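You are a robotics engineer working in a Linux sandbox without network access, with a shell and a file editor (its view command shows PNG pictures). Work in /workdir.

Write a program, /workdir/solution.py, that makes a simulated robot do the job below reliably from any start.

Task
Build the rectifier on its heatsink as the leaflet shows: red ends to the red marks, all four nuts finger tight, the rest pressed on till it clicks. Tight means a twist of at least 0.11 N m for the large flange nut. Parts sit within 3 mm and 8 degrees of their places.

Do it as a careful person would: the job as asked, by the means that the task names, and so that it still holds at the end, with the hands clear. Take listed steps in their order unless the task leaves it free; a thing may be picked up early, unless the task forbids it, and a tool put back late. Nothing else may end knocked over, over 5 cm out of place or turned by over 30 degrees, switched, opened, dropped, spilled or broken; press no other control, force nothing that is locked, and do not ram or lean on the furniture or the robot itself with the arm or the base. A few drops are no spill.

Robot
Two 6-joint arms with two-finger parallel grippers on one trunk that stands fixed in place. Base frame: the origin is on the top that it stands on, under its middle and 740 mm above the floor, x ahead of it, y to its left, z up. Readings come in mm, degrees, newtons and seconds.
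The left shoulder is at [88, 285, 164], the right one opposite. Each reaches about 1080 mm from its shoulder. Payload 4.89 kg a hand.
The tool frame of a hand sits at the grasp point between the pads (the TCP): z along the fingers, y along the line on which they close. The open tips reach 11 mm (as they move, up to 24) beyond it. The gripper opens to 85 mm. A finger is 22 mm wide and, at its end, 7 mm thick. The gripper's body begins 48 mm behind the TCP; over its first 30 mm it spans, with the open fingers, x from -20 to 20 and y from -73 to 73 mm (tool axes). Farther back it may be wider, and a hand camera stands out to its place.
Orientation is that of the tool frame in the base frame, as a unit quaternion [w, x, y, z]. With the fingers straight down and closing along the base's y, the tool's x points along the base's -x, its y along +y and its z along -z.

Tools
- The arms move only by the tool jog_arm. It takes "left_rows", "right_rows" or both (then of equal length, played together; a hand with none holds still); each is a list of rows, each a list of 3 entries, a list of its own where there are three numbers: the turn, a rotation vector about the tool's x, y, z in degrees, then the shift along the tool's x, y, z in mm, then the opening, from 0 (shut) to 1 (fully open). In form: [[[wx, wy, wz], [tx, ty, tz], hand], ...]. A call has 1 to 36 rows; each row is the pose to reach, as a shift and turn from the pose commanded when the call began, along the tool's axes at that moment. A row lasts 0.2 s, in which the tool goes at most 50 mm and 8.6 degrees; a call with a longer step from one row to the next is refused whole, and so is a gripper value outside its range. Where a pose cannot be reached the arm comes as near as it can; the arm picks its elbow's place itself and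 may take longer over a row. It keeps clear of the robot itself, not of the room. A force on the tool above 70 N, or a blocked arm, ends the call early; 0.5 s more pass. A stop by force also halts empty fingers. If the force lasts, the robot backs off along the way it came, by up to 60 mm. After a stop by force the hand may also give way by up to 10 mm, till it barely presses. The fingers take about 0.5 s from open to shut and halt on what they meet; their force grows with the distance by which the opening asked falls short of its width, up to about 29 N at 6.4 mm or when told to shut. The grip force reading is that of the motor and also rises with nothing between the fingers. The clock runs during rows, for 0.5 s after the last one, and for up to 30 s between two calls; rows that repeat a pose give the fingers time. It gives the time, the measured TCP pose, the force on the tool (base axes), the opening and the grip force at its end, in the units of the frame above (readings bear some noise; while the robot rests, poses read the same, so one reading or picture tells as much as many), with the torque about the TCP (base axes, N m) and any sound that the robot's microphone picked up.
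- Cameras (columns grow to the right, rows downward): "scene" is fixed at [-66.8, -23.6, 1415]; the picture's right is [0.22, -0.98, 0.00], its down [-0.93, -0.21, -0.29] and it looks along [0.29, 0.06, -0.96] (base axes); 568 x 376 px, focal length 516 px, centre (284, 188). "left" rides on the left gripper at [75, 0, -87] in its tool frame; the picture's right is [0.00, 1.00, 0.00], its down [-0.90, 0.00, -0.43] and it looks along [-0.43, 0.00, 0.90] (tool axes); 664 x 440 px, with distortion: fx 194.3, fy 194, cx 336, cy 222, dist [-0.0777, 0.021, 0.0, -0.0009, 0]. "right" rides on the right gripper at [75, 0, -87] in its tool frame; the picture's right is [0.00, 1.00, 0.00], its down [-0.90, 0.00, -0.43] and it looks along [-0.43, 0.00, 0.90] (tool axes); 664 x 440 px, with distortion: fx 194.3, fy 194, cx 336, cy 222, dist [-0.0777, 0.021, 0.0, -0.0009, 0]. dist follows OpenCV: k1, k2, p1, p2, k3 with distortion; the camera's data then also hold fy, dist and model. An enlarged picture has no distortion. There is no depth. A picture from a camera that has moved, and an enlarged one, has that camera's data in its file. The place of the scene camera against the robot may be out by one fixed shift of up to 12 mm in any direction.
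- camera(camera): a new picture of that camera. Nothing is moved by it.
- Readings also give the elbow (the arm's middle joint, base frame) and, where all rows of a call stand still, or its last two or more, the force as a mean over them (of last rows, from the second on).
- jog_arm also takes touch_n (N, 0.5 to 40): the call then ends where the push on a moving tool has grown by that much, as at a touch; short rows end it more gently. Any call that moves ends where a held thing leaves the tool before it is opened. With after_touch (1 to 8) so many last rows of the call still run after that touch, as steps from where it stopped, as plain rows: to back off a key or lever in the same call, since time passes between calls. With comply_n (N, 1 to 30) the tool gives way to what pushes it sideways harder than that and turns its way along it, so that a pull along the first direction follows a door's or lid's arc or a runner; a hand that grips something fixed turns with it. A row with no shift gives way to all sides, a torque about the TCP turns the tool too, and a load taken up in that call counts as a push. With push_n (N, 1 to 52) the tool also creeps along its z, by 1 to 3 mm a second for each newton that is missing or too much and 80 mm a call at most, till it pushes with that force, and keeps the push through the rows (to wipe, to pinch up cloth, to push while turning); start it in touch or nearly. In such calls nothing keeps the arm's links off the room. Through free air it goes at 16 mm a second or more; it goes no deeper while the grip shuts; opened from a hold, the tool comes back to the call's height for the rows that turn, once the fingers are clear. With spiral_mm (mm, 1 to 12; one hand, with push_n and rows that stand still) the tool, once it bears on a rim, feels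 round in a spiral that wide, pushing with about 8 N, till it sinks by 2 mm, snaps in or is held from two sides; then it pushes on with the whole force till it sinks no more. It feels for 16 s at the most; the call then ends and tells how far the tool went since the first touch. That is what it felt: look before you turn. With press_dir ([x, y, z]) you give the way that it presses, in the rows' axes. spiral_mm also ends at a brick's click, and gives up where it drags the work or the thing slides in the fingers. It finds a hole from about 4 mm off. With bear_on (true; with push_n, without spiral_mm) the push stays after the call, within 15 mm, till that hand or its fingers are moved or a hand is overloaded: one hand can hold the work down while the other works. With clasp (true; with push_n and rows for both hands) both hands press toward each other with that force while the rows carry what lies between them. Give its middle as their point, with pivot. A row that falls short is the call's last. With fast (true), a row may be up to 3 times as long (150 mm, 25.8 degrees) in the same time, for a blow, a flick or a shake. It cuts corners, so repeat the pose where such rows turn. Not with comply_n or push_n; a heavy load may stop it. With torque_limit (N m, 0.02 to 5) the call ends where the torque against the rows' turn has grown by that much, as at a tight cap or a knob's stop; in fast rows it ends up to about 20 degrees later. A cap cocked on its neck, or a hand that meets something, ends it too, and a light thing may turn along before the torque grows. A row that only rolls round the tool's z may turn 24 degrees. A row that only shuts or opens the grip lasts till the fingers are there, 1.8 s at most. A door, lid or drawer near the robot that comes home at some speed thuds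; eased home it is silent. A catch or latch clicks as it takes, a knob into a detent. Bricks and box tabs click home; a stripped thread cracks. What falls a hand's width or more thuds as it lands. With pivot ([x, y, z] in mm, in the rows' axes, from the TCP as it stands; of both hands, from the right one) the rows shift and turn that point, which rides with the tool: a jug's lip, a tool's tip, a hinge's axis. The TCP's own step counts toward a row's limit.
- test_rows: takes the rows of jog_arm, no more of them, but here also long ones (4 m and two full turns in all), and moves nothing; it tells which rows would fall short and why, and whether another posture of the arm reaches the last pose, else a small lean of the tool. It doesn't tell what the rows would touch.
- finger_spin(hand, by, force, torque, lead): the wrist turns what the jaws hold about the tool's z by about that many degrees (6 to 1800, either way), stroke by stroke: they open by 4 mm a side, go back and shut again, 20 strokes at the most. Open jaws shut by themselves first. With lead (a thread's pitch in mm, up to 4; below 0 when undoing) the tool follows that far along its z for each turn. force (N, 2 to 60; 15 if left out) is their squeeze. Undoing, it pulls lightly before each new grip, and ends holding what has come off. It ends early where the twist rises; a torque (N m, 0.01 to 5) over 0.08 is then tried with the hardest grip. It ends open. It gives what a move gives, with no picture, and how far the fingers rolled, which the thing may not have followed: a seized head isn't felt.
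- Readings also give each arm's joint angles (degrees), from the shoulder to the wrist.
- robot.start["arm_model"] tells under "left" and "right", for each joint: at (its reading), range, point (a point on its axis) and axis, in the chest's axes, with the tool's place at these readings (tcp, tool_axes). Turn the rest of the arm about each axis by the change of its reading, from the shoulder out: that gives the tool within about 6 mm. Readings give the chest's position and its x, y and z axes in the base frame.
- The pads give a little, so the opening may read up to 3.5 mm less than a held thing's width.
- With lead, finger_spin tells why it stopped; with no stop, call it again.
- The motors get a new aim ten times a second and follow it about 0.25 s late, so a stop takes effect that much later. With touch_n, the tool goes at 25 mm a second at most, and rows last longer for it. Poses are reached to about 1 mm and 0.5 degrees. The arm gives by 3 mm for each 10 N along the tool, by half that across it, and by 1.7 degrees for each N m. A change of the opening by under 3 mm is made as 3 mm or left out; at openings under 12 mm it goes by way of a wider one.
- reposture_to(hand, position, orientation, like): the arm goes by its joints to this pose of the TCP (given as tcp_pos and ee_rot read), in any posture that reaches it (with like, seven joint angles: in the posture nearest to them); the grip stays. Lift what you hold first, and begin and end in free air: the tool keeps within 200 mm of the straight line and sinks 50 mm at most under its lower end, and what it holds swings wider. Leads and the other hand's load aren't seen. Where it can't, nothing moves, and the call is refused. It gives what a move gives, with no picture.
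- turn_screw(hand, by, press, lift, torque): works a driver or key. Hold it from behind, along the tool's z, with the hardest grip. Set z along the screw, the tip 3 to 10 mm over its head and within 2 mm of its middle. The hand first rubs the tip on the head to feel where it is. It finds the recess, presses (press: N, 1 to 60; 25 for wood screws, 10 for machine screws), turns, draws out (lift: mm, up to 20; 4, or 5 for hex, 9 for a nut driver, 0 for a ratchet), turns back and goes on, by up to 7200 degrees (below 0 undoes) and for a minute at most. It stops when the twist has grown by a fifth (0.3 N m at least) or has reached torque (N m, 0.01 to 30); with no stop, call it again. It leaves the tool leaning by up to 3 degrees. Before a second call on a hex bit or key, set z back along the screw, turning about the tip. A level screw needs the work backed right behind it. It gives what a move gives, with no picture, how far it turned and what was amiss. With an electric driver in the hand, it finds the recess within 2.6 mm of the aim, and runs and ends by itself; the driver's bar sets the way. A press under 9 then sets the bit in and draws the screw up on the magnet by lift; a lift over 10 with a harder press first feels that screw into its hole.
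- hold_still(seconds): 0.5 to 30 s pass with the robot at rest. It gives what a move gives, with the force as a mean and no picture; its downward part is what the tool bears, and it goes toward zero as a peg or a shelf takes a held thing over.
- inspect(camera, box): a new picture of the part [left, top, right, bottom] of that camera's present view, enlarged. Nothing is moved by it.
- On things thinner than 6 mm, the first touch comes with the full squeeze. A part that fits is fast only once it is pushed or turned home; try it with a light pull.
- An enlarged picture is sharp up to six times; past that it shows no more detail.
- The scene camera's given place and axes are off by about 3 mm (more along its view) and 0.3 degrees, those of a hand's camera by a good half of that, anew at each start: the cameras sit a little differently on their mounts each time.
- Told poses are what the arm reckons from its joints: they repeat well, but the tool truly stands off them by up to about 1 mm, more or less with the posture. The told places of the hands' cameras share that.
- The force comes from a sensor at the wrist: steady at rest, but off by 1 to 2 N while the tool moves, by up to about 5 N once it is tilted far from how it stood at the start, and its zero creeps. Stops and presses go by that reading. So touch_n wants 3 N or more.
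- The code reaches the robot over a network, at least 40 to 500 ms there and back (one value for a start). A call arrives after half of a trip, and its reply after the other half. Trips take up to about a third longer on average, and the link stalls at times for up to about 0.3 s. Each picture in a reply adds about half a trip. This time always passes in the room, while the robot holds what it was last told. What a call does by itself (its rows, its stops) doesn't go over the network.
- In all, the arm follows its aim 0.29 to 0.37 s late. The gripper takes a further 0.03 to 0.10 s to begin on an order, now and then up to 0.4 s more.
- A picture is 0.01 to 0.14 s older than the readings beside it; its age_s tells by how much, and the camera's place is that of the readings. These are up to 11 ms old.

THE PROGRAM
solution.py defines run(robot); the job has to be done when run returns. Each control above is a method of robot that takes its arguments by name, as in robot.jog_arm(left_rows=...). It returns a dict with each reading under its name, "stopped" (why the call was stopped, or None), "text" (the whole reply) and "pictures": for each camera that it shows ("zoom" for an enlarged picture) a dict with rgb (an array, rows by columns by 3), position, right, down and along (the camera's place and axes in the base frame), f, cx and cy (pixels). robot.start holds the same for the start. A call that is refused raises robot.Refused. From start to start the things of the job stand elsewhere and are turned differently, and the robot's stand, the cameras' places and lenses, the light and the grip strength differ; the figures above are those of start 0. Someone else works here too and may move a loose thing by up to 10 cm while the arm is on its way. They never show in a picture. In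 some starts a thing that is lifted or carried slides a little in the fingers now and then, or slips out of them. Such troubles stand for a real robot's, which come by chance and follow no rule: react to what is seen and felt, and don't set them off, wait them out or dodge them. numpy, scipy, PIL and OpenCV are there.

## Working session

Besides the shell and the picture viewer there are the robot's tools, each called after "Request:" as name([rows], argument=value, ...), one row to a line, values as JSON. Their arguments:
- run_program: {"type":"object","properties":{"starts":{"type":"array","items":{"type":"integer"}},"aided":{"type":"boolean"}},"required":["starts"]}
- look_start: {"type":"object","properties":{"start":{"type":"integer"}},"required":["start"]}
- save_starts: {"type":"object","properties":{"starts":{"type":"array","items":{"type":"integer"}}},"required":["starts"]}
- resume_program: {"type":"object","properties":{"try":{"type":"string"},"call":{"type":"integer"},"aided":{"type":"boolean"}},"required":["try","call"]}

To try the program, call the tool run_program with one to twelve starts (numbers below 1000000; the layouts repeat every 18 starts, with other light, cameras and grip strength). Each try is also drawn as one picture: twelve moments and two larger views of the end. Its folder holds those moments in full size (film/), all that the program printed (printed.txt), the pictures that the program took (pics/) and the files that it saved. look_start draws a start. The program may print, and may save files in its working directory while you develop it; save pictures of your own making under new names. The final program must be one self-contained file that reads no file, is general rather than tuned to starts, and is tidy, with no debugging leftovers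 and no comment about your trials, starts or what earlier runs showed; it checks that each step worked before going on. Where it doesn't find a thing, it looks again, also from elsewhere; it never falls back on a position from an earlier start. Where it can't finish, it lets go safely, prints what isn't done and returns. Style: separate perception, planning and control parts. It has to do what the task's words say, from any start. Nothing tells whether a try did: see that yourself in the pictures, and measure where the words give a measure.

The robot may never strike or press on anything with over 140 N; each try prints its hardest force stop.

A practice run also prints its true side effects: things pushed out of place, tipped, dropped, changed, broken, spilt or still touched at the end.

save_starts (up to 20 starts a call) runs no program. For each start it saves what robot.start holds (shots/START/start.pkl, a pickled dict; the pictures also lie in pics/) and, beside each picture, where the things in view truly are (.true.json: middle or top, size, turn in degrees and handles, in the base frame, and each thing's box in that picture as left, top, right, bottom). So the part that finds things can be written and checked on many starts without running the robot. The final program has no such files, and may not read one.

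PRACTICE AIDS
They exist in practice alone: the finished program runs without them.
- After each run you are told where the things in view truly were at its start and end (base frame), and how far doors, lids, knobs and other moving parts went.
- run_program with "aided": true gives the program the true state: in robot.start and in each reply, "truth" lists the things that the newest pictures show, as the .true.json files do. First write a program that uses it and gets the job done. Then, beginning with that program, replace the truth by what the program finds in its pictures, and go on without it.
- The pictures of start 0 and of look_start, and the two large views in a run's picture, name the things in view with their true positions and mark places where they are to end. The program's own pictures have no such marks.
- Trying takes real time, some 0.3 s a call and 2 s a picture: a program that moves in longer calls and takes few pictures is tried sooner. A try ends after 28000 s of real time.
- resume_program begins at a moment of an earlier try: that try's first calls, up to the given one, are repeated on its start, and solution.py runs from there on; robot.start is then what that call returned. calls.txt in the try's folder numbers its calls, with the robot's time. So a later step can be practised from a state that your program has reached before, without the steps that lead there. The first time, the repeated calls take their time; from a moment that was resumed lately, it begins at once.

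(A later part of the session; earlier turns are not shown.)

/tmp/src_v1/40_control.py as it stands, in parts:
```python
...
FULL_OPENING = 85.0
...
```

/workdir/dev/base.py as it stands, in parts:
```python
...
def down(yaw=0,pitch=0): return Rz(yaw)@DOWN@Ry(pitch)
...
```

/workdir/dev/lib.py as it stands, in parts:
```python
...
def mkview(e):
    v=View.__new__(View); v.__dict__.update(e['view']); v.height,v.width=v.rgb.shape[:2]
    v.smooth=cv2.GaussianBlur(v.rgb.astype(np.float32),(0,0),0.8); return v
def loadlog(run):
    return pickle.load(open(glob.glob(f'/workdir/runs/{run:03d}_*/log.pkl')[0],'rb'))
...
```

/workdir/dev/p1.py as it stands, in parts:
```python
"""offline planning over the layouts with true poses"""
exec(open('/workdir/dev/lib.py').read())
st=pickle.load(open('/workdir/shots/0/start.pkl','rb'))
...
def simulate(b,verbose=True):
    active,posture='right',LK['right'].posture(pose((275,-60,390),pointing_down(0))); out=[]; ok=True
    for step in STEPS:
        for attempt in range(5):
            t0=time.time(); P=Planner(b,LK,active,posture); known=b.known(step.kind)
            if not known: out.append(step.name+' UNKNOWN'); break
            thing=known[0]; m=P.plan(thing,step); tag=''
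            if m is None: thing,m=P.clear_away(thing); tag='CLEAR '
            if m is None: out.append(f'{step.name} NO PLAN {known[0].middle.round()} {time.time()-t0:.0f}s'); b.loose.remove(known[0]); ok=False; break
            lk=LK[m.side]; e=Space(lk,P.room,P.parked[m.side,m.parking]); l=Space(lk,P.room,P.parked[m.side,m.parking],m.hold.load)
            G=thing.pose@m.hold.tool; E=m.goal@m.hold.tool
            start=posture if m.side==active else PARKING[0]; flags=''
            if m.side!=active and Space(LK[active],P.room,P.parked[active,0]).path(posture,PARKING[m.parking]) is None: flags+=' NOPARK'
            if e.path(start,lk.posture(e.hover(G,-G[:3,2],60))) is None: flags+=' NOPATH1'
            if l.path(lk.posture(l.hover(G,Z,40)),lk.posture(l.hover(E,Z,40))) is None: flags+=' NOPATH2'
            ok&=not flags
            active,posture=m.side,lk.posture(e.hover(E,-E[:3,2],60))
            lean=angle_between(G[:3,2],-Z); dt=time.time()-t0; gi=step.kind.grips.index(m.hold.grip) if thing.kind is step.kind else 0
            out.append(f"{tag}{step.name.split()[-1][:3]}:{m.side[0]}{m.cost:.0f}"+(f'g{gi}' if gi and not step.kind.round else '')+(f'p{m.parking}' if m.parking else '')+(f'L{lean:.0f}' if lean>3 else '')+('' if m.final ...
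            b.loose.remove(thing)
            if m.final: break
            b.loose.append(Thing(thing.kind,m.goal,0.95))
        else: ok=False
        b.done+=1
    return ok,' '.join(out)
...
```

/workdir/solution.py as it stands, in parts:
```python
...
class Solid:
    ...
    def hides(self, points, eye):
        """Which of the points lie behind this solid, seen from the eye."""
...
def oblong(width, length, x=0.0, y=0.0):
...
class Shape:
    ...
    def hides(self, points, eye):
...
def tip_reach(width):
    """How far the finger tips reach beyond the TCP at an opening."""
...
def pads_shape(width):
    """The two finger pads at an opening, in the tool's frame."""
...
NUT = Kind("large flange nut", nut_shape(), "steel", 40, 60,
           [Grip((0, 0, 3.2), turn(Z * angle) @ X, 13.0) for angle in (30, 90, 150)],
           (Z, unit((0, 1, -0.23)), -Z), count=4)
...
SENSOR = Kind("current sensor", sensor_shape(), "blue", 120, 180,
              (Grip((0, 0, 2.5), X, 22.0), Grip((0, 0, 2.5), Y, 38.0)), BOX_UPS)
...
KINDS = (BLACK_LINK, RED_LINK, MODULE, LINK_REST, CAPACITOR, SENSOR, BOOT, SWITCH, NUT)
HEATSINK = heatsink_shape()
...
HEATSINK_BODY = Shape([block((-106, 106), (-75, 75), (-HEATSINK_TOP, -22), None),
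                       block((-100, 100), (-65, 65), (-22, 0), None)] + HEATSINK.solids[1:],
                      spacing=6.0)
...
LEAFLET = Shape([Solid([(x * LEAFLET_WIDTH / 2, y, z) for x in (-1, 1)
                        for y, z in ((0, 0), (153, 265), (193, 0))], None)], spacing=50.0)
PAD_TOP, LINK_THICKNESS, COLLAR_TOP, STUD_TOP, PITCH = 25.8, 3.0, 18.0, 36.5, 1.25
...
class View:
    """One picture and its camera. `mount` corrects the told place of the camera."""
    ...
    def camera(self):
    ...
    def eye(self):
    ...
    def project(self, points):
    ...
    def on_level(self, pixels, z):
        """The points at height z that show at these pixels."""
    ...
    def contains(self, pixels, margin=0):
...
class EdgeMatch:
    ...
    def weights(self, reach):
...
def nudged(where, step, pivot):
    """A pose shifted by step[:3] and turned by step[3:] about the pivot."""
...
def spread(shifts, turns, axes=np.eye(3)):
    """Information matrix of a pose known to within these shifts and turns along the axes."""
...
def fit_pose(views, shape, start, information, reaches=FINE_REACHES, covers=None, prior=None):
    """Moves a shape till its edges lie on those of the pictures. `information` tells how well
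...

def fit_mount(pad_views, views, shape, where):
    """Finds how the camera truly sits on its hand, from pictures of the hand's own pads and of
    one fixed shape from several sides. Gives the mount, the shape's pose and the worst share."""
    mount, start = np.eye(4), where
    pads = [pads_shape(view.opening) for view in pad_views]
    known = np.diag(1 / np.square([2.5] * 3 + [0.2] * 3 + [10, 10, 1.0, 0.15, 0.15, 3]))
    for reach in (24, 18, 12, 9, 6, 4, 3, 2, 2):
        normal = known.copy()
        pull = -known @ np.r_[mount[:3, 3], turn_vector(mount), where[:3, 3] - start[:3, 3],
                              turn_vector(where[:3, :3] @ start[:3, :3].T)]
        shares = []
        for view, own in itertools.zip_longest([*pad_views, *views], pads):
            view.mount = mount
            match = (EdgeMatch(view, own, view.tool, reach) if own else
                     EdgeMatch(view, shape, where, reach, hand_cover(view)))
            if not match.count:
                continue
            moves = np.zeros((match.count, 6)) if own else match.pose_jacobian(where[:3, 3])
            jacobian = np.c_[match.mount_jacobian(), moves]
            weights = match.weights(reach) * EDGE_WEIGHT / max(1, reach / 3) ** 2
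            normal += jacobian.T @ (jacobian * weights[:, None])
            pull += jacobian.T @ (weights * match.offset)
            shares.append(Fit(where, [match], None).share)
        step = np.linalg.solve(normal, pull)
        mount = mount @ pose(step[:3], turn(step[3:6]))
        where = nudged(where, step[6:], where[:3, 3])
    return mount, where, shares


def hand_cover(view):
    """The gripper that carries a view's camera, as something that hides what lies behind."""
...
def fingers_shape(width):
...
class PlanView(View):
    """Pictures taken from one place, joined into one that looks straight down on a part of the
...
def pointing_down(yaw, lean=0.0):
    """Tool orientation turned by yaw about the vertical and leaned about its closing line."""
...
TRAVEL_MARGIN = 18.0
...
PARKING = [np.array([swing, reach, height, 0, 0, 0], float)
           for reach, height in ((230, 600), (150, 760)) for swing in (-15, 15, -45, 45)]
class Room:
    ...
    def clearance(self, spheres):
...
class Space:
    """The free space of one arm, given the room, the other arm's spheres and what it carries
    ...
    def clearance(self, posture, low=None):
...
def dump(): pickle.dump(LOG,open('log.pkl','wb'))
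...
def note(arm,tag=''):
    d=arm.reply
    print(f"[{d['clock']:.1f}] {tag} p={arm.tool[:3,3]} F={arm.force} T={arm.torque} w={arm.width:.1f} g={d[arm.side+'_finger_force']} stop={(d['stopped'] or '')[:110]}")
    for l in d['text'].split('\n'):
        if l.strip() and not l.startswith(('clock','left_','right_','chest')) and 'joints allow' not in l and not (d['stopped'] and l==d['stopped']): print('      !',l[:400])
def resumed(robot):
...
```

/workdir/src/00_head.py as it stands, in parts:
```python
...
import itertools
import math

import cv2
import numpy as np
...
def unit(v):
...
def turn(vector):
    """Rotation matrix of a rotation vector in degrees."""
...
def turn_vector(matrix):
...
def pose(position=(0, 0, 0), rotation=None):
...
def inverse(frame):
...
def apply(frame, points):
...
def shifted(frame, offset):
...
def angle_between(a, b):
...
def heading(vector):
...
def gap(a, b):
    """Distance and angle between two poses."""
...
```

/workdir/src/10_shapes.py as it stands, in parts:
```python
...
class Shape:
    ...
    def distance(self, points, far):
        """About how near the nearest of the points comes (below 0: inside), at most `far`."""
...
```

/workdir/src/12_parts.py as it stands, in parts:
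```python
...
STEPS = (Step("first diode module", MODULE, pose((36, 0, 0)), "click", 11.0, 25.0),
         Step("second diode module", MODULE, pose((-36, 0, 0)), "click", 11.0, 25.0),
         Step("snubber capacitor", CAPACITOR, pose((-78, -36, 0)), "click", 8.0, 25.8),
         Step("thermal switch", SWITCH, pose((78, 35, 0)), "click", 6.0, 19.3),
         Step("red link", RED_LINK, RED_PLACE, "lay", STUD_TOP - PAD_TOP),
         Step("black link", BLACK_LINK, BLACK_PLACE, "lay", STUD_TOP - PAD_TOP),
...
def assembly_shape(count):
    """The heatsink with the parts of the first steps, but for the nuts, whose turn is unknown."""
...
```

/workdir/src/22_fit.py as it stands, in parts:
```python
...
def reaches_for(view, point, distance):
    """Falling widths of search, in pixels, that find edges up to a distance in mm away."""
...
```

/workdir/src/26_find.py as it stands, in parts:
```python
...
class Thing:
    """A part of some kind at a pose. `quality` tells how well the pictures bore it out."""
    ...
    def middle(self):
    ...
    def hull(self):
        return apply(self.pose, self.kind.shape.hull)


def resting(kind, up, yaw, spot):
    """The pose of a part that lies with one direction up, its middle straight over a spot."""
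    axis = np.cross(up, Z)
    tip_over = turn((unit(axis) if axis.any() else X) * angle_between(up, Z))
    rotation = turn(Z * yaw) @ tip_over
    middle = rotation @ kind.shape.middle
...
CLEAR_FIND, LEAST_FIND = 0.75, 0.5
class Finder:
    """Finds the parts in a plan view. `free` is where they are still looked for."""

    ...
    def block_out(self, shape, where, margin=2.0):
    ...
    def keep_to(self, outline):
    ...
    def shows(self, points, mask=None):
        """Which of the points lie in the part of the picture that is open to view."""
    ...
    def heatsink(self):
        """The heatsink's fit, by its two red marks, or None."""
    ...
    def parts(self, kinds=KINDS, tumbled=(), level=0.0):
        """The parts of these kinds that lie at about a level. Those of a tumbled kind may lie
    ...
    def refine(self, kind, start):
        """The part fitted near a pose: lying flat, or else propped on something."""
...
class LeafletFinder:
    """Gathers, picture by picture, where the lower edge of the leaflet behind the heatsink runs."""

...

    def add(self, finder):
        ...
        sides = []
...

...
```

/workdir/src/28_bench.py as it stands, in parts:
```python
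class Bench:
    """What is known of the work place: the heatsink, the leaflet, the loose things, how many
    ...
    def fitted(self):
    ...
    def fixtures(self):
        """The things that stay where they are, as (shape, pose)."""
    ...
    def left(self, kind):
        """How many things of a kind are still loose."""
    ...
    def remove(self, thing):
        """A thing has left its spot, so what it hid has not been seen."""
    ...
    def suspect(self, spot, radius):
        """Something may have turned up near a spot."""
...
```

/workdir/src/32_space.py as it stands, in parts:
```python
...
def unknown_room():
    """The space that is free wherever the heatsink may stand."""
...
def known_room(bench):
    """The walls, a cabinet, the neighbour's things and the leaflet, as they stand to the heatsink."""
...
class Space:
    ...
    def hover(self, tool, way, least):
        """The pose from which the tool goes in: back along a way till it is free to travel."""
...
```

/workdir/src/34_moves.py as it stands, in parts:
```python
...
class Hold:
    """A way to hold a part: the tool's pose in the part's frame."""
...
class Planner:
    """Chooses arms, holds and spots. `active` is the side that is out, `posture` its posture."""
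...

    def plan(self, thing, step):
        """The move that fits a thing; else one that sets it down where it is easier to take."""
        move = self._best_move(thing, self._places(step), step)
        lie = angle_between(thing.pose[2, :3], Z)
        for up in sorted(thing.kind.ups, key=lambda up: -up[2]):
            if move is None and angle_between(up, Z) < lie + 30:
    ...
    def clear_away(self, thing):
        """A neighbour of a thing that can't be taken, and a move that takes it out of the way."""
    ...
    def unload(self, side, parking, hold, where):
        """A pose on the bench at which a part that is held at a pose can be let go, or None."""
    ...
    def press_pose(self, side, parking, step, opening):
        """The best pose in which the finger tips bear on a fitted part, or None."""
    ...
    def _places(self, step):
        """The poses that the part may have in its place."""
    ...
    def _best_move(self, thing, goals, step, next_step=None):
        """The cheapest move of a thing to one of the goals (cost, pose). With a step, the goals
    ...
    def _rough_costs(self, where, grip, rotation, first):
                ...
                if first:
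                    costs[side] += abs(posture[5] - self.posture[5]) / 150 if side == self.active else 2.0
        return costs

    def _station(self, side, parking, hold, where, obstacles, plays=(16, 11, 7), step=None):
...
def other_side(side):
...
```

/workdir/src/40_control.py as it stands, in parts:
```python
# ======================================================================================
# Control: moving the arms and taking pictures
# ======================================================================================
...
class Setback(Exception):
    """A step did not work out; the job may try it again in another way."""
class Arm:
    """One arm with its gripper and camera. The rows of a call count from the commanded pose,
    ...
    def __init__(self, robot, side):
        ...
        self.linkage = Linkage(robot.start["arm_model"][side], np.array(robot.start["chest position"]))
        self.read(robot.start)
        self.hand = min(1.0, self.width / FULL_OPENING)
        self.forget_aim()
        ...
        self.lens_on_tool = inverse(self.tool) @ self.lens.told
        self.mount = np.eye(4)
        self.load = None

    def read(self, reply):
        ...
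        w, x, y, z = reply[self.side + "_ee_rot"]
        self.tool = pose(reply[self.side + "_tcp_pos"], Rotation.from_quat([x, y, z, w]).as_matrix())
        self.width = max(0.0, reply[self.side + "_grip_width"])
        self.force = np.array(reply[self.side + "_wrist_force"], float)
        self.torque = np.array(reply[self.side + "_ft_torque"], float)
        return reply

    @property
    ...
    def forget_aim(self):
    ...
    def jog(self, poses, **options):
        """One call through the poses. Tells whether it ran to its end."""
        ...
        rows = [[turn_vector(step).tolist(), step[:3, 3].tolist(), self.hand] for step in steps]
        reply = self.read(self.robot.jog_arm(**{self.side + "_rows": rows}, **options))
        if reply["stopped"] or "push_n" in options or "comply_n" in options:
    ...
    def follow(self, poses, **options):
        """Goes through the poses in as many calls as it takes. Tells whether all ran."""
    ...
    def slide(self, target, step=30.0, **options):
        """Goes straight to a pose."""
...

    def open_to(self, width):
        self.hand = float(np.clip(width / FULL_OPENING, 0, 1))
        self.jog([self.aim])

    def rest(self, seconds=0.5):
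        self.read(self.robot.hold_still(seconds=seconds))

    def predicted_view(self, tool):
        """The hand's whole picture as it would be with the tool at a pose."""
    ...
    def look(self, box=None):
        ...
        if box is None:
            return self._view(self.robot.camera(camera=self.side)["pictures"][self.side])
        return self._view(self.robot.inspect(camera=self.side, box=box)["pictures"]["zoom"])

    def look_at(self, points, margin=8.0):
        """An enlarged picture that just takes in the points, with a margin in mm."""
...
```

```bash
cd /workdir && cat > src/27_measure.py <<'E'
def examine(view, thing, spheres, fixtures, tumbled):
    """The part that a close picture shows where a thing is expected, or None."""
    kind = thing.kind
    corners = view.on_level(view.project(thing.hull), 0.0)[:, :2]
    plan = PlanView([view], corners.min(0) - 30, corners.max(0) + 30,
                    max(0.2, (np.ptp(corners, axis=0).max() + 60) / 460))
    finder = Finder(plan, spheres, fixtures)
    found = [finder.refine(kind, thing.pose), *finder.parts([kind], tumbled, thing.level)]
    near = [other for other in found if np.linalg.norm(other.middle - thing.middle) < kind.shape.radius + 15]
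    best = max(near, key=lambda other: other.quality + 0.04 * (other.pose[2, 2] > 0.9))
    return best if best.quality > LEAST_FIND + 0.05 else None


def fit_lying(view, thing):
    """The fit of a part whose pose on the bench is nearly known."""
    propped = thing.kind.unsteady
    information = spread((1.5, 1.5, 1.0 if propped else 0.3),
                         (*[1.0 if propped else 0.2] * 2, 2.0 if thing.kind.period else 0.01))
    return fit_pose([view], thing.kind.shape, thing.pose, information,
                    reaches_for(view, thing.middle, 2.5), hand_cover)


def fit_held(view, kind, held):
    """The fit of a part between the fingers. It may have slid or turned in the plane of the pads."""
    expected, axes = view.tool @ held, view.tool[:3, :3]
    pivot = apply(view.tool, Z * 18)
    reaches = reaches_for(view, pivot, 2.0)
    steady = fit_pose([view], kind.shape, expected, spread((0.8, 0.5, 0.6), (0.5, 0.7, 0.5), axes),
                      reaches, hand_cover)
    if steady.share > 0.7:
        return steady
    loose = spread((3, 0.5, 3), (1, 8, 0.7), axes)
    slid = [fit_pose([view], kind.shape, nudged(expected, np.r_[axes @ (x, 0, z), axes[:, 1] * angle], pivot),
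                     loose, reaches, hand_cover)
            for x in (0, -4, 4) for z in (0, 4, 9) for angle in (0, -12, 12)]
    best = max(slid, key=lambda fit: fit.share)
    return best if best.share > steady.share + 0.1 else steady


def fit_work(view, done, heatsink, covers, distance):
    """The fit of the heatsink with the parts on it, known to within a distance."""
    return fit_pose([view], assembly_shape(done), heatsink,
                    spread((distance / 2, distance / 2, 0.4), (0.1, 0.1, distance / 6)),
                    reaches_for(view, heatsink[:3, 3], distance), lambda view: hand_cover(view) + covers)


def fit_placed(view, kind, place, others):
    """The fit of a part that should sit in its place."""
    yaw = {0: 0.01, 60: 20.0}.get(kind.period, 1.5)
    starts = [place @ pose(rotation=turn(Z * angle)) for angle in ((0, 20, 40) if kind is NUT else (0,))]
    return max((fit_pose([view], kind.shape, start, spread((0.8, 0.8, 1.5), (1, 1, yaw)),
                         reaches_for(view, place[:3, 3], 2.5), lambda view: hand_cover(view) + others)
                for start in starts), key=lambda fit: fit.share)


E
cat > src/36_lookout.py <<'E'
LOOKOUT_HEIGHT = 390.0
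TILE = 280.0


def in_sight(view, spheres, covers, points):
    """Which points on the bench show from above in a hand camera's whole picture."""
    lengths = np.linalg.norm(points - view.eye, axis=1)
    seen = view.contains(view.project(points), 12) & (view.eye[2] - points[:, 2] > 0.68 * lengths)
    centres, radii = spheres[:, :3] - view.eye, spheres[:, 3:] + 12
    below = centres[:, 2] < -60
    along = centres[below] @ unit(points[seen] - view.eye).T
    seen[seen] = ((centres[below] ** 2).sum(1)[:, None] - along ** 2 > radii[below] ** 2).all(0)
    for shape, where in covers:
        back = inverse(where)
        seen[seen] = ~shape.hides(apply(back, points[seen]), apply(back, view.eye))
    return seen


def best_lookout(planner, lenses, used):
    """The side and tool pose from which most is seen of what is still wanted.
    `lenses` gives for a side the function that predicts its picture."""
    bench, options = planner.bench, []
    wanted = bench.wanted()
    chosen = wanted > 0.01 * wanted.max()
    covers = [(HEATSINK_BODY, bench.heatsink)] + ([] if bench.leaflet is None else [(LEAFLET, bench.leaflet)])
    for side, x, y, yaw in itertools.product(lenses, (-150, -40, 70), range(-360, 481, 120), (0, 90, -90, 180)):
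        tool = pose((*(bench.heatsink[:2, 3] + (x, y)), LOOKOUT_HEIGHT), pointing_down(yaw))
        linkage = planner.linkages[side]
        space, posture = Space(linkage, planner.room, planner.parked[side, 0]), linkage.posture(tool)
        if space.clearance(posture) < TRAVEL_MARGIN or any(max(gap(tool, old)) < 20 for old in used):
            continue
        seen = in_sight(lenses[side](tool), np.vstack([space.robot, *linkage.spheres(posture)[:3]]),
                        [(fingers_shape(round(FULL_OPENING)), tool), *covers], bench.cells[chosen])
        worth = (1.0 if side == planner.active else 0.8) * (1 - abs(yaw) / 1200)
        options.append((worth * wanted[chosen][seen].sum(), side, tool))
    return max(options, key=lambda option: option[0])[1:]


def tiles_over(points, weights):
    """The corners of the squares that take in most of the weighted points."""
    order = np.argsort(-weights)
    chosen = points[order[:np.searchsorted(np.cumsum(weights[order]), 0.95 * weights.sum()) + 1], :2]
    low, high = chosen.min(0) - 40, chosen.max(0) + 40
    counts = np.ceil((high - low) / TILE).astype(int)
    size = (high - low) / counts
    return low, high, [np.c_[oblong(*size, *(low + size * np.add(index, 0.5))), np.zeros(4)]
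                       for index in np.ndindex(*counts)]


E
python3 - <<'E'
def sub(path,old,new):
    s=open(path).read(); assert s.count(old)==1,(path,old,s.count(old)); open(path,'w').write(s.replace(old,new))
sub('src/26_find.py','''        return apply(self.pose, self.kind.shape.hull)
''','''        return apply(self.pose, self.kind.shape.hull)

    @property
    def level(self):
        """The height of what it lies on."""
        lowest = self.hull[:, 2].min()
        return lowest if lowest > 10 else 0.0
''')
sub('src/34_moves.py','''                    costs[side] += abs(posture[5] - self.posture[5]) / 150 if side == self.active else 2.0
''','''                    costs[side] += abs(posture[5] - self.posture[5]) / 150 if side == self.active else 2.0
                    costs[side] += 3 * max(0.0, -rotation[2, 0])
''')
p='src/40_control.py'
sub(p,'''        self.mount = np.eye(4)
        self.load = None
''','''        self.mount, self.calibrated = np.eye(4), False
        self.hold = None
''')
sub(p,'''        self.read(robot.start)
''','''        self.clicks = 0
        self.read(robot.start)
''')
sub(p,'''        self.torque = np.array(reply[self.side + "_ft_torque"], float)
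        return reply
''','''        self.clicks += bool(re.search(r"heard:.*(snap|click)", reply["text"]))
        return reply

    def call(self, name, **arguments):
        try:
            return getattr(self.robot, name)(**arguments)
        except self.robot.Refused as refusal:
            self.forget_aim()
            raise Setback(f"{name} was refused: {refusal}") from refusal

    @property
    def holding(self):
        """Whether the shut fingers stand as far apart as the part that they should hold is wide."""
        width = self.hold.grip.width if self.hold else math.inf
        return self.hand == 0 and max(width - 4.5, 0.4 * width) < self.width < width + 3.5
''')
sub(p,'''self.read(self.robot.jog_arm(**{self.side + "_rows": rows}, **options))''','''self.read(self.call("jog_arm", **{self.side + "_rows": rows}, **options))''')
sub(p,'''    def open_to(self, width):
        self.hand = float(np.clip(width / FULL_OPENING, 0, 1))
        self.jog([self.aim])

    def rest(self, seconds=0.5):
        self.read(self.robot.hold_still(seconds=seconds))
''','''    def move(self, target, step=30.0):
        """Goes straight to a pose through what should be free air."""
        self._check(self.slide(target, step), target)

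    def travel(self, poses):
        self._check(self.follow(poses), poses[-1])

    def _check(self, ran, target):
        if self.hold and not self.holding:
            raise Setback("the part has left the fingers")
        if not ran:
            raise Setback(f"the {self.side} arm was stopped: {self.reply['stopped']}")
        if max(gap(self.tool, target)) > 5:
            raise Setback(f"the {self.side} arm fell short of its pose")

    def feel(self, target, force=4.0, step=3.0):
        """Goes gently toward a pose. Tells whether it touched something on the way."""
        touched = not self.slide(target, step, touch_n=force)
        if self.hold and not self.holding:
            raise Setback("the part has left the fingers")
        return touched

    def press(self, force, rows=4, **options):
        """Pushes along the fingers where the tool stands."""
        self.jog([self.aim] * rows, push_n=force, **options)

    def spin(self, angle, torque):
        """Turns a nut with the fingers. Gives how far they rolled and whether the twist rose."""
        reply = self.read(self.call("finger_spin", hand=self.side, by=angle, force=15, torque=torque,
                                    lead=math.copysign(PITCH, angle)))
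        self.forget_aim()
        self.hand = min(1.0, self.width / FULL_OPENING)
        rolled = re.search(r"fingers rolled: (-?[\\d.]+)", reply["text"])
        return abs(float(rolled.group(1))) if rolled else 0.0, "twist" in (reply["stopped"] or "")

    def set_opening(self, width):
        """The opening for the rows to come."""
        self.hand = float(np.clip(width / FULL_OPENING, 0, 1))

    def open_to(self, width):
        self.set_opening(width)
        self.jog([self.aim])

    def calibrate(self):
        """Finds how the camera sits on the hand, from the pads at several openings."""
        hand, fits = self.hand, []
        for width in (44, 32, 20):
            self.open_to(width)
            self.read(self.call("hold_still", seconds=0.5))
            fits.append(fit_mount(self.look_at(apply(self.tool, pads_shape(self.width).hull))))
        mounts = [mount for mount, share in fits if share > 0.65]
        if len(mounts) > 1:
            mount = np.mean(mounts, 0)
            self.mount, self.calibrated = pose(mount[:3], turn(mount[3:])), True
        self.open_to(hand * FULL_OPENING)
''')
sub(p,'''self.robot.camera(camera=self.side)''','''self.call("camera", camera=self.side)''')
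sub(p,'''self.robot.inspect(camera=self.side, box=box)''','''self.call("inspect", camera=self.side, box=box)''')
sub('src/00_head.py','import math\n','import math\nimport re\n')
E
cat > src/42_crew.py <<'E'
class Crew:
    """Both arms: one is out at a time, while the other is parked."""

    def __init__(self, robot):
        self.arms = {side: Arm(robot, side) for side in ("left", "right")}
        self.linkages = {side: arm.linkage for side, arm in self.arms.items()}
        self.arm, self.parking, self.room = self.arms["right"], 0, unknown_room()

    def space(self, arm=None):
        arm = arm or self.arm
        other = self.arms[other_side(arm.side)]
        return Space(arm.linkage, self.room, np.vstack(other.linkage.spheres(other.posture)),
                     arm.hold.load if arm.hold else None)

    def spheres(self):
        """The robot as it stands, but for the hand that is out."""
        return np.vstack([self.space().robot, *self.arm.linkage.spheres(self.arm.posture)[:3]])

    def _reach(self, arm, posture):
        """Takes an arm to a posture. Tells whether there was a way."""
        if posture is not None and np.abs(arm.posture - posture).max() < 2:
            return True
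        path = None if posture is None else self.space(arm).path(arm.linkage.posture(arm.aim), posture)
        if path is not None:
            arm.travel([arm.linkage.tool(step) for step in path])
        return path is not None

    def go(self, tool):
        """Takes the arm that is out to a pose in free air."""
        if not self._reach(self.arm, self.arm.linkage.posture(tool)):
            raise Setback(f"the {self.arm.side} arm has no free way")
        if not self.arm.calibrated and not self.arm.hold:
            self.arm.calibrate()

    def go_before(self, tool):
        """Brings the empty hand to where it goes in along its fingers."""
        self.go(self.space().hover(tool, -tool[:3, 2], 60))

    def go_over(self, tool):
        """Brings the loaded hand to where it goes straight down."""
        self.go(self.space().hover(tool, Z, 40))

    def back_out(self, least=0):
        """Takes the hand out of the work: straight up with a load, else back along its fingers."""
        arm = self.arm
        goal = self.space().hover(arm.aim, Z if arm.hold else -arm.aim[:3, 2], least)
        if gap(goal, arm.aim)[0] > 1:
            arm.move(goal)

    def use(self, side, parking=0):
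        """Parks the other arm, so that this one can go out."""
        arm, other = self.arms[side], self.arms[other_side(side)]
        if not (self._reach(other, PARKING[parking])
                or self._reach(arm, PARKING[0]) and self._reach(other, PARKING[parking])):
            raise Setback(f"the {other.side} arm has no way to park")
        self.arm, self.parking = arm, parking

    def raise_hands(self):
        for arm in self.arms.values():
            if arm.tool[2, 3] < LOOKOUT_HEIGHT:
                arm.slide(shifted(arm.aim, Z * (LOOKOUT_HEIGHT - arm.tool[2, 3])), 40)

    def park(self):
        self._reach(self.arm, PARKING[0])


E
cat > src/50_job.py <<'E'
# ======================================================================================
# The job
# ======================================================================================

FIRST_LOOKS = (("right", -40), ("left", 240), ("right", -180), ("left", 80))
ATTEMPTS, LOOKS = 14, 9
PUSH, FIRM_PUSH, TIGHT = 28.0, 40.0, 0.18


class Job:
    """Fits the parts step by step, and checks each before it goes on."""

    def __init__(self, robot):
        self.crew, self.bench, self.lookouts = Crew(robot), None, []

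    @property
    def arm(self):
        return self.crew.arm

    def planner(self):
        self.crew.room = known_room(self.bench)
        return Planner(self.bench, self.crew.linkages, self.arm.side, self.arm.posture)

    def run(self):
        try:
            self.persist("the heatsink", self.find_heatsink)
            self.persist("the survey", self.survey)
            for step in STEPS:
                self.persist(step.name, functools.partial(self.attempt, step))
                self.bench.done += 1
                print(f"{step.name}: done")
        except Setback as setback:
            undone = STEPS[self.bench.done if self.bench else 0:]
            print(f"Giving up ({setback}). Not done: {', '.join(step.name for step in undone)}.")
        self.withdraw()

    def persist(self, name, action):
        """Repeats an action till it tells that it is done."""
        for _ in range(ATTEMPTS):
            try:
                self.recover()
                if action():
                    return
            except Setback as setback:
                print(f"{name}: {setback}")
        raise Setback(f"{name} did not work out")

    def recover(self):
        """Leaves the hand empty and in free air."""
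        arm = self.arm
        if arm.hold and arm.holding:
            self.crew.back_out()
            goal = self.planner().unload(arm.side, self.crew.parking, arm.hold, arm.tool @ inverse(arm.hold.tool))
            if goal is None:
                raise Setback("there is no spot to put the part down")
            self.set_down(goal)
        elif arm.hold:
            self.lost(arm.hold.kind, apply(arm.tool @ inverse(arm.hold.tool), arm.hold.kind.shape.middle))
            arm.hold = None
        if self.bench:
            if arm.hand == 0 and arm.width > 1:
                arm.open_to(arm.width + 8)
            self.crew.back_out()

    def lost(self, kind, spot):
        self.bench.tumbled.add(kind)
        self.bench.suspect(spot, 150)

    def withdraw(self):
        for action in (self.recover, self.recover, self.crew.park):
            try:
                action()
            except Setback as setback:
                print(f"While withdrawing: {setback}")

    # ---- Looking round

    def plan_view(self, low, high, tiles):
        views = [self.arm.look(), *(self.arm.look_at(tile, 6) for tile in tiles)]
        return PlanView(views, low, high, 0.7)

    def find_heatsink(self):
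        self.crew.raise_hands()
        for side, y in FIRST_LOOKS:
            self.crew.use(side)
            self.arm.set_opening(FULL_OPENING)
            self.crew.go(pose((275, y, LOOKOUT_HEIGHT), pointing_down(0)))
            plan = self.plan_view(*tiles_over(np.array([(100, y - 340, 0), (500, y + 420, 0)], float), np.ones(2)))
            fit = Finder(plan, self.crew.spheres()).heatsink()
            if fit:
                self.bench = Bench(fit.pose)
                self.take_in(plan)
                return True
        raise Setback("it is not in sight")

    def take_in(self, plan, tumbled=()):
        """Enters what a plan view shows."""
        bench, spheres = self.bench, self.crew.spheres()
        finder = Finder(plan, spheres, bench.fixtures()[:1 + bench.done])
        bench.leaflet_finder.add(finder)
        bench.leaflet = bench.leaflet_finder.best()
        if bench.leaflet is not None:
            finder.block_out(LEAFLET, bench.leaflet, 3.0)
        finder.keep_to(bench.outline)
        for thing in finder.parts([kind for kind in KINDS if bench.left(kind)], tumbled):
            bench.add(thing)
        seen = in_sight(plan, spheres, hand_cover(plan) + bench.fixtures()[:1], bench.cells)
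        bench.looks[seen & finder.shows(bench.cells)] += 1

    def look_round(self, tumbled=()):
        """One more look from where most is seen of what is still wanted."""
        lenses = {side: arm.predicted_view for side, arm in self.crew.arms.items()}
        side, tool = best_lookout(self.planner(), lenses, self.lookouts[-8:])
        self.lookouts.append(tool)
        self.crew.use(side)
        self.arm.set_opening(FULL_OPENING)
        self.crew.go(tool)
        seen = in_sight(self.arm.predicted_view(tool), self.crew.spheres(), [], self.bench.cells)
        self.take_in(self.plan_view(*tiles_over(self.bench.cells[seen], self.bench.wanted()[seen])), tumbled)

    def survey(self):
        """Looks round till all is found, or nearly all of the bench has been seen."""
        bench = self.bench
        for _ in range(LOOKS):
            complete = bench.leaflet is not None and all(len(bench.known(kind)) == kind.count for kind in KINDS)
            if complete or len(self.lookouts) >= 4:
                break
            self.look_round()
        return True

    def find(self, kind):
        """The loose parts of a kind, looked for if none is known well."""
        bench = self.bench
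        for look in range(LOOKS):
            known = bench.known(kind)
            if known and known[0].quality > 0.62 - 0.06 * look:
                return [thing for thing in known if thing.quality > known[0].quality - 0.2]
            self.look_round([kind] if kind in bench.tumbled or look > 1 else [])
        raise Setback(f"no {kind.name} is in sight")

    # ---- Taking and setting down

    def attempt(self, step):
        """Takes a part and fits it, or brings it nearer to that. Tells whether it is fitted."""
        thing, move = self.choose(self.find(step.kind), step)
        self.approach(thing, move)
        thing = self.look_closely(thing)
        if thing.kind is step.kind:
            thing, move = self.choose([thing], step)
            self.approach(thing, move)
        self.take(thing, move)
        if move.final:
            self.install(step, inverse(self.bench.place(step)) @ move.goal)
        else:
            self.set_down(move.goal)
        return move.final

    def choose(self, things, step):
        planner = self.planner()
        for plan in (planner.direct, planner.relay):
            moves = [(thing, move) for thing in things if (move := plan(thing, step))]
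            if moves:
                return min(moves, key=lambda pair: pair[1].cost)
        neighbour, move = planner.clear_away(things[0])
        if move is None:
            self.refute(things[0])
            raise Setback(f"no way to take the {step.kind.name}")
        return neighbour, move

    def refute(self, thing):
        self.bench.remove(thing)
        self.bench.refuted.append((thing.kind, thing.middle))
        self.bench.suspect(thing.middle, 130)

    def approach(self, thing, move):
        self.crew.use(move.side, move.parking)
        self.arm.set_opening(move.opening)
        self.crew.go_before(thing.pose @ move.hold.tool)

    def look_closely(self, thing):
        bench = self.bench
        tumbled = [thing.kind] if thing.kind in bench.tumbled or thing.pose[2, 2] < 0.9 else []
        seen = examine(self.arm.look_at(thing.hull, 25), thing, self.crew.spheres(), bench.fixtures(), tumbled)
        if seen is None:
            self.refute(thing)
            raise Setback(f"the {thing.kind.name} is not where it was seen")
        thing.pose, thing.quality = seen.pose, max(seen.quality, 0.8)
        return thing

    def take(self, thing, move):
        arm, hold = self.arm, move.hold
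        tool = thing.pose @ hold.tool
        over = tip_reach(move.opening) - apply(inverse(hold.tool), hold.grip.patch)[:, 2].min() + 16
        arm.move(tool @ pose(-Z * over))
        fit = fit_lying(arm.look_at(thing.hull, 6), thing)
        if fit.share < 0.45:
            self.bench.suspect(thing.middle, 130)
            raise Setback(f"the {thing.kind.name} has moved")
        thing.pose = fit.pose
        tool = thing.pose @ hold.tool
        arm.move(tool @ pose(-Z * (over - 4)))
        if arm.feel(tool, 7.0, 5.0) and gap(arm.tool, tool)[0] > 2.5:
            self.bench.suspect(thing.middle, 130)
            raise Setback(f"the fingers met something beside the {thing.kind.name}")
        arm.open_to(0)
        slip = inverse(tool) @ arm.tool
        arm.hold = Hold(thing.kind, hold.grip, hold.tool @ pose(slip[:3, 3] * (1, 0, 1)))
        if not arm.holding:
            arm.hold = None
            arm.open_to(move.opening)
            raise Setback(f"the fingers did not close on the {thing.kind.name}")
        self.bench.remove(thing)
        self.crew.back_out(40)
        self.check_hold(self.look_at_load())

    def look_at_load(self, also=np.zeros((0, 3)), margin=6):
        arm = self.arm
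        hull = apply(arm.tool @ inverse(arm.hold.tool), arm.hold.kind.shape.hull)
        return arm.look_at(np.vstack([hull, also]), margin)

    def check_hold(self, view):
        """Measures how the part sits in the fingers."""
        arm, hold = self.arm, self.arm.hold
        fit = fit_held(view, hold.kind, inverse(hold.tool))
        if fit.share < 0.3:
            raise Setback(f"the {hold.kind.name} is not seen in the fingers as it should be")
        arm.hold = Hold(hold.kind, hold.grip, inverse(fit.pose) @ view.tool)

    def set_down(self, goal):
        arm, kind = self.arm, self.arm.hold.kind
        self.crew.go_over(goal @ arm.hold.tool)
        tool = goal @ arm.hold.tool
        arm.move(shifted(tool, Z * 34))
        arm.feel(shifted(tool, -Z * 6), step=5.0)
        if arm.tool[2, 3] > tool[2, 3] + 12:
            self.bench.suspect(goal[:3, 3], 100)
            raise Setback("the spot for the part is not free")
        self.let_go()
        self.bench.loose.append(Thing(kind, goal, 0.95))
        self.crew.back_out(60)

    def let_go(self):
        arm = self.arm
        width, arm.hold = arm.hold.grip.width, None
        arm.open_to(width + 10)

    # ---- Fitting

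    def install(self, step, variant):
        """Puts the held part in its place; `variant` is its turn there, where that is free."""
        arm, bench = self.arm, self.bench

        def aim(height):
            return shifted(bench.place(step) @ variant @ arm.hold.tool, Z * height)

        self.crew.go_over(aim(0))
        self.locate_work(arm.look_at(apply(bench.heatsink, HEATSINK.hull)), 4.0)
        self.check_hold(self.look_at_load())
        self.check_upright(step)
        arm.move(aim(step.entry + 6))
        for _ in range(3):
            view = self.look_at_load(apply(bench.place(step), step.kind.shape.hull), 20)
            self.check_hold(view)
            self.locate_work(view, 1.5)
            self.check_upright(step)
            miss = gap(arm.tool, aim(step.entry + 6))
            arm.move(aim(step.entry + 6))
            if miss[0] < 1.5 and miss[1] < 1:
                break
        {"click": self.click_home, "lay": self.lay_on, "screw": self.screw_on}[step.fastening](step, aim)

    def locate_work(self, view, distance):
        arm, bench = self.arm, self.bench
        covers = [(shape, where) for shape, where in bench.fitted() if shape is NUT.shape]
        if arm.hold:
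            covers.append((arm.hold.kind.shape, view.tool @ inverse(arm.hold.tool)))
        fit = fit_work(view, bench.done, bench.heatsink, covers, distance)
        if fit.share > 0.35:
            bench.heatsink = fit.pose
        return fit.share > 0.35

    def check_upright(self, step):
        """A part that has slid far in the fingers has to be taken anew."""
        hold = self.arm.hold
        tip = apply(hold.tool, Z * tip_reach(hold.grip.width)) - hold.grip.middle
        if (angle_between(hold.tool[:3, 2], -Z) > (4 if step.kind is NUT else 10) or tip[2] > 0
                or step.kind is NUT and np.linalg.norm(tip[:2]) > 1.8):
            raise Setback(f"the {step.kind.name} has slid in the fingers")

    def click_home(self, step, aim):
        arm = self.arm
        clicks = arm.clicks
        arm.move(aim(step.entry + 3))
        arm.press(PUSH, 3, spiral_mm=3)
        if not arm.holding:
            raise Setback("the part has left the fingers")
        height = arm.tool[2, 3] - aim(0)[2, 3]
        if arm.clicks == clicks and height > min(step.entry - 2, 5):
            raise Setback("it does not go in")
        self.let_go()
        self.crew.back_out(60)
        if arm.clicks == clicks:
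            self.check_placed(step, 4.0)
            self.press_home(step)
            self.check_placed(step, 3.0)

    def press_home(self, step):
        """Presses on the part with the finger tips, astride the tab where that comes through."""
        arm, opening = self.arm, 8 if step.kind is SENSOR else 0
        tool = self.planner().press_pose(arm.side, self.crew.parking, step, opening)
        if tool is None:
            raise Setback("there is no room to press it home")
        arm.set_opening(opening)
        self.crew.go_before(tool)
        arm.move(shifted(tool, Z * 7))
        arm.press(FIRM_PUSH, 10)
        self.crew.back_out(60)

    def check_placed(self, step, tolerance):
        """Looks whether a part that has been let go sits in its place."""
        arm, bench = self.arm, self.bench
        view = arm.look_at(apply(bench.place(step), step.kind.shape.hull), 20)
        self.locate_work(view, 2.0)
        place = bench.place(step)
        fit = fit_placed(view, step.kind, place, bench.fitted())
        miss = np.linalg.norm(apply(fit.pose, step.kind.shape.middle) - apply(place, step.kind.shape.middle))
        if fit.share < 0.35 or miss > tolerance or angle_between(fit.pose[:3, 2], Z) > 4:
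            if fit.share > 0.35:
                bench.loose.append(Thing(step.kind, fit.pose, 0.9))
            self.lost(step.kind, place[:3, 3])
            raise Setback("it does not sit in its place")

    def lay_on(self, step, aim):
        arm = self.arm
        arm.feel(aim(-3), step=2.0)
        if arm.tool[2, 3] - aim(0)[2, 3] > 3.5:
            raise Setback("it does not go over the studs")
        self.let_go()
        self.crew.back_out(60)
        self.check_placed(step, 2.5)

    def screw_on(self, step, aim):
        arm = self.arm
        if not arm.feel(aim(step.entry - 4), step=1.5):
            raise Setback("it did not meet the stud")
        arm.press(4.0)
        needed, rolled, tight = 360 * step.entry / PITCH, 0.0, False
        arm.hold = None
        while not tight and rolled < needed + 900:
            angle, tight = arm.spin(min(1800, needed + 950 - rolled), TIGHT)
            rolled += max(angle, 100)
        self.crew.back_out(60)
        self.check_placed(step, 3.0)
        if not tight or rolled < needed - 700:
            raise Setback("it did not come tight")


def run(robot):
    Job(robot).run()
E
python3 - <<'E'
def sub(path,old,new):
    s=open(path).read(); assert s.count(old)==1,(path,old,s.count(old)); open(path,'w').write(s.replace(old,new))
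sub('src/34_moves.py','''    def plan(self, thing, step):
        """The move that fits a thing; else one that sets it down where it is easier to take."""
        move = self._best_move(thing, self._places(step), step)
        lie = angle_between(thing.pose[2, :3], Z)
''','''    def direct(self, thing, step):
        """The move that takes a thing straight to its place, or None."""
        return self._best_move(thing, self._places(step), step)

    def relay(self, thing, step):
        """A move that sets a thing down, upright if it can, where it is easier to take."""
        move, lie = None, angle_between(thing.pose[2, :3], Z)
''')
sub('dev/p1.py','m=P.plan(thing,step)','m=P.direct(thing,step) or P.relay(thing,step)')
E
cat > dev/trace.py <<'E'
# ---- development tracing
import pickle, time, traceback, builtins
np.set_printoptions(precision=2,suppress=True,linewidth=200)
LOG=[]; TRACE=open('trace.txt','w'); CLOCK=[0.0]
def tr(*a):
    TRACE.write(f'[{CLOCK[0]:6.1f}] '+' '.join(str(x) for x in a)+'\n'); TRACE.flush()
def print(*a):
    tr('PRINT',*a)
    if not str(a[0]).endswith(': done'): builtins.print(f'[{CLOCK[0]:.0f}]',' '.join(str(x) for x in a)[:130])
def f2(a): return np.round(np.asarray(a,float),2).tolist()
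def vid(view): return getattr(view,'number',None)
_view=Arm._view
def _v(self,picture):
    v=_view(self,picture); v.number=len(LOG)
    LOG.append(dict(tag='',arm=self.side,clock=CLOCK[0],view=dict(jpg=cv2.imencode('.jpg',v.rgb[...,::-1],[1,96,cv2.IMWRITE_JPEG_SAMPLING_FACTOR,cv2.IMWRITE_JPEG_SAMPLING_FACTOR_444])[1],told=v.told,focal=v.focal,centre=v.centre,distortion=v.distortion,tool=v.tool,opening=v.opening,mount=v.mount),calls=[]))
    return v
Arm._view=_v
_call=Arm.call; NCALL=[0]
def _c(self,name,**a):
    r=_call(self,name,**a); NCALL[0]+=1
    if 'clock' in r: CLOCK[0]=r['clock']
    if name not in ('camera','inspect'):
        extra=[l[:160] for l in r['text'].split('\n') if l.strip() and not l.startswith(('clock','left_','right_','chest')) and 'joints allow' not in l and not (r['stopped'] and r['stopped'] in l)]
        opts={k:v for k,v in a.items() if 'rows' not in k and k!='hand'}
        if opts or extra or r['stopped'] or VERBOSE:
            s=self.side; tr(f'  #{NCALL[0]}',name,s[0],len(a.get(s+'_rows',[])),opts,r[s+'_tcp_pos'],'F',r[s+'_wrist_force'],'w',r[s+'_grip_width'],(r['stopped'] or '')[:90],*extra)
    return r
Arm.call=_c; VERBOSE=False
def kname(x): return x.name if isinstance(x,Kind) else ('T',x.kind.name,x.pose.copy(),x.quality) if isinstance(x,Thing) else x
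def note(view,name,**d):
    e=LOG[view.number]; e['tag']+=name+' '; e['calls'].append((name,d))
def diff(a,b,shape,axes=np.eye(3)): return f2(axes.T@(apply(a,shape.middle)-apply(b,shape.middle))),f2(axes.T@turn_vector(a[:3,:3]@b[:3,:3].T))
def wrapf(name,after):
    f=globals()[name]
    def g(*a,**k):
        r=f(*a,**k); after(r,*a,**k); return r
    globals()[name]=g
wrapf('fit_mount',lambda r,v:(note(v,'pads'),tr(' mount',vid(v),f2(r[0]),round(r[1],2))))
wrapf('examine',lambda r,v,t,sp,fx,tu:(note(v,'examine',kind=t.kind.name,start=t.pose.copy(),pose=r.pose if r else None,spheres=sp.astype('f4')),tr(' examine',vid(v),t.kind.name,f2(t.middle),r and (round(r.quality,2),diff(r.pose,t.pose,t.kind.shape),'up',f2(r.pose[2,:3])))))
wrapf('fit_lying',lambda r,v,t:(note(v,'lying',kind=t.kind.name,start=t.pose.copy(),pose=r.pose),tr(' lying',vid(v),round(r.share,2),diff(r.pose,t.pose,t.kind.shape))))
wrapf('fit_held',lambda r,v,k,h:(note(v,'held',kind=k.name,start=v.tool@h,pose=r.pose),tr(' held',vid(v),round(r.share,2),diff(r.pose,v.tool@h,k.shape,v.tool[:3,:3]))))
wrapf('fit_work',lambda r,v,d,H,c,dist:(note(v,'work',done=d,start=H,pose=r.pose),tr(' work',vid(v),round(r.share,2),r.count,diff(r.pose,H,HEATSINK),f2(r.pose[:3,3]))))
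wrapf('fit_placed',lambda r,v,k,p,o:(note(v,'placed',kind=k.name,start=p,pose=r.pose),tr(' placed',vid(v),round(r.share,2),diff(r.pose,p,k.shape))))
def wrapm(cls,name,before=None,after=None):
    f=getattr(cls,name)
    def g(self,*a,**k):
        if before: before(self,*a,**k)
        r=f(self,*a,**k)
        if after: after(self,r,*a,**k)
        return r
    setattr(cls,name,g)
def things(b): return ' '.join(f"{t.kind.name.split()[0 if 'sleeved' in t.kind.name else -1][:4]}{t.quality:.2f}@{t.middle[0]:.0f},{t.middle[1]:.0f}"+(f't{angle_between(t.pose[:3,2],Z):.0f}' if t.pose[2,2]<.99 else '') for t in b.loose)
def _plan(self,r,low,high,tiles):
    first=len(LOG)-1-len(tiles); LOG[first]['tag']+='plan '; LOG[first]['calls'].append(('plan',dict(low=low,high=high,n=1+len(tiles),spheres=self.crew.spheres().astype('f4'),H=self.bench and self.bench.heatsink,done=self.bench and self.bench.done)))
    tr('plan view',first,self.arm.side,f2(self.arm.tool[:3,3]),round(heading(-self.arm.tool[:3,0])),low.round(),high.round(),len(tiles))
wrapm(Job,'plan_view',after=_plan)
wrapm(Job,'take_in',after=lambda s,r,*a:tr(' known',things(s.bench),'leaflet',s.bench.leaflet is not None and f2(s.bench.leaflet[:2,3]),'unseen',round(((s.bench.looks<=0)*s.bench.odds).sum()/s.bench.odds.sum(),2)))
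wrapm(Job,'choose',after=lambda s,r,t,st:tr('move',st.name,r[0].kind.name,f2(r[0].middle),r[1].side,'park',r[1].parking,'grip',r[0].kind.grips.index(r[1].hold.grip),'open',r[1].opening,'cost',round(r[1].cost,1),'lean',round(angle_between((r[0].pose@r[1].hold.tool)[:3,2],-Z)),'final' if r[1].final else f2(r[1].goal[:3,3])))
STATES={}
def _state(s,step):
    b=s.bench; STATES[NCALL[0]]=dict(H=b.heatsink,leaflet=b.leaflet,done=b.done,looks=b.looks.copy(),loose=[(t.kind.name,t.pose,t.quality) for t in b.loose],tumbled=[k.name for k in b.tumbled],mounts={k:(a.mount,a.calibrated) for k,a in s.crew.arms.items()},side=s.arm.side,parking=s.crew.parking)
    tr(f'== attempt {step.name} after call {NCALL[0]}')
wrapm(Job,'attempt',before=_state)
RESUME=None; HOOK=None
def run(robot):
    try:
        if RESUME:
            if 'left' not in robot.start.get('pictures',{}) or 'right' not in robot.start['pictures']:
                robot.start['pictures']={c:robot.camera(camera=c)['pictures'][c] for c in ('left','right')}; NCALL[0]+=2
            st=pickle.loads(RESUME); NCALL[0]+=st['call']; job=Job(robot); b=job.bench=Bench(st['H']); K={k.name:k for k in KINDS}
            b.leaflet=st['leaflet']; b.leaflet_finder.best=lambda:st['leaflet']; b.done=st['done']; b.looks[:]=st['looks']; b.loose=[Thing(K[k],p,q) for k,p,q in st['loose']]; b.tumbled={K[k] for k in st['tumbled']}
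            for k,(m,c) in st['mounts'].items(): job.crew.arms[k].mount,job.crew.arms[k].calibrated=m,c
            job.crew.arm=job.crew.arms[st['side']]; job.crew.parking=st['parking']; job.planner()
            job.find_heatsink=job.survey=lambda:True
        else: job=Job(robot)
        if HOOK: HOOK(job)
        else: job.run()
    except Exception:
        tr(traceback.format_exc()); builtins.print(traceback.format_exc()[-700:])
    finally:
        pickle.dump(LOG,open('log.pkl','wb')); pickle.dump(STATES,open('states.pkl','wb'))
E
python3 - <<'E'
def sub(path,old,new):
    s=open(path).read(); assert s.count(old)==1,(path,old,s.count(old)); open(path,'w').write(s.replace(old,new))
sub('/workdir/src/50_job.py','''            for step in STEPS:
                self.persist''','''            for step in STEPS[self.bench.done:]:
                self.persist''')
sub('/workdir/dev/lib.py',"v=View.__new__(View); v.__dict__.update(e['view']);","v=View.__new__(View); v.__dict__.update(e['view'])\n    if 'jpg' in e['view']: v.rgb=np.ascontiguousarray(cv2.imdecode(v.jpg,1)[...,::-1])\n   ")
E
python3 - <<'E'
import pickle
st=pickle.load(open('/workdir/shots/0/start.pkl','rb')); print([k for k in st])
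E
python3 dev/build.py dev/trace.py; python3 -m pyflakes solution.py 2>&1 | head
```

```text
['stopped', 'text', 'clock', 'left_tcp_pos', 'left_ee_rot', 'left_wrist_force', 'left_ft_torque', 'left_grip_width', 'left_finger_force', 'left_joint angles', 'left_elbow', 'right_tcp_pos', 'right_ee_rot', 'right_wrist_force', 'right_ft_torque', 'right_grip_width', 'right_finger_force', 'right_joint angles', 'right_elbow', 'chest position', 'chest axes', 'pictures', 'arm_model']
2336 lines
python3.13: No module named pyflakes
```

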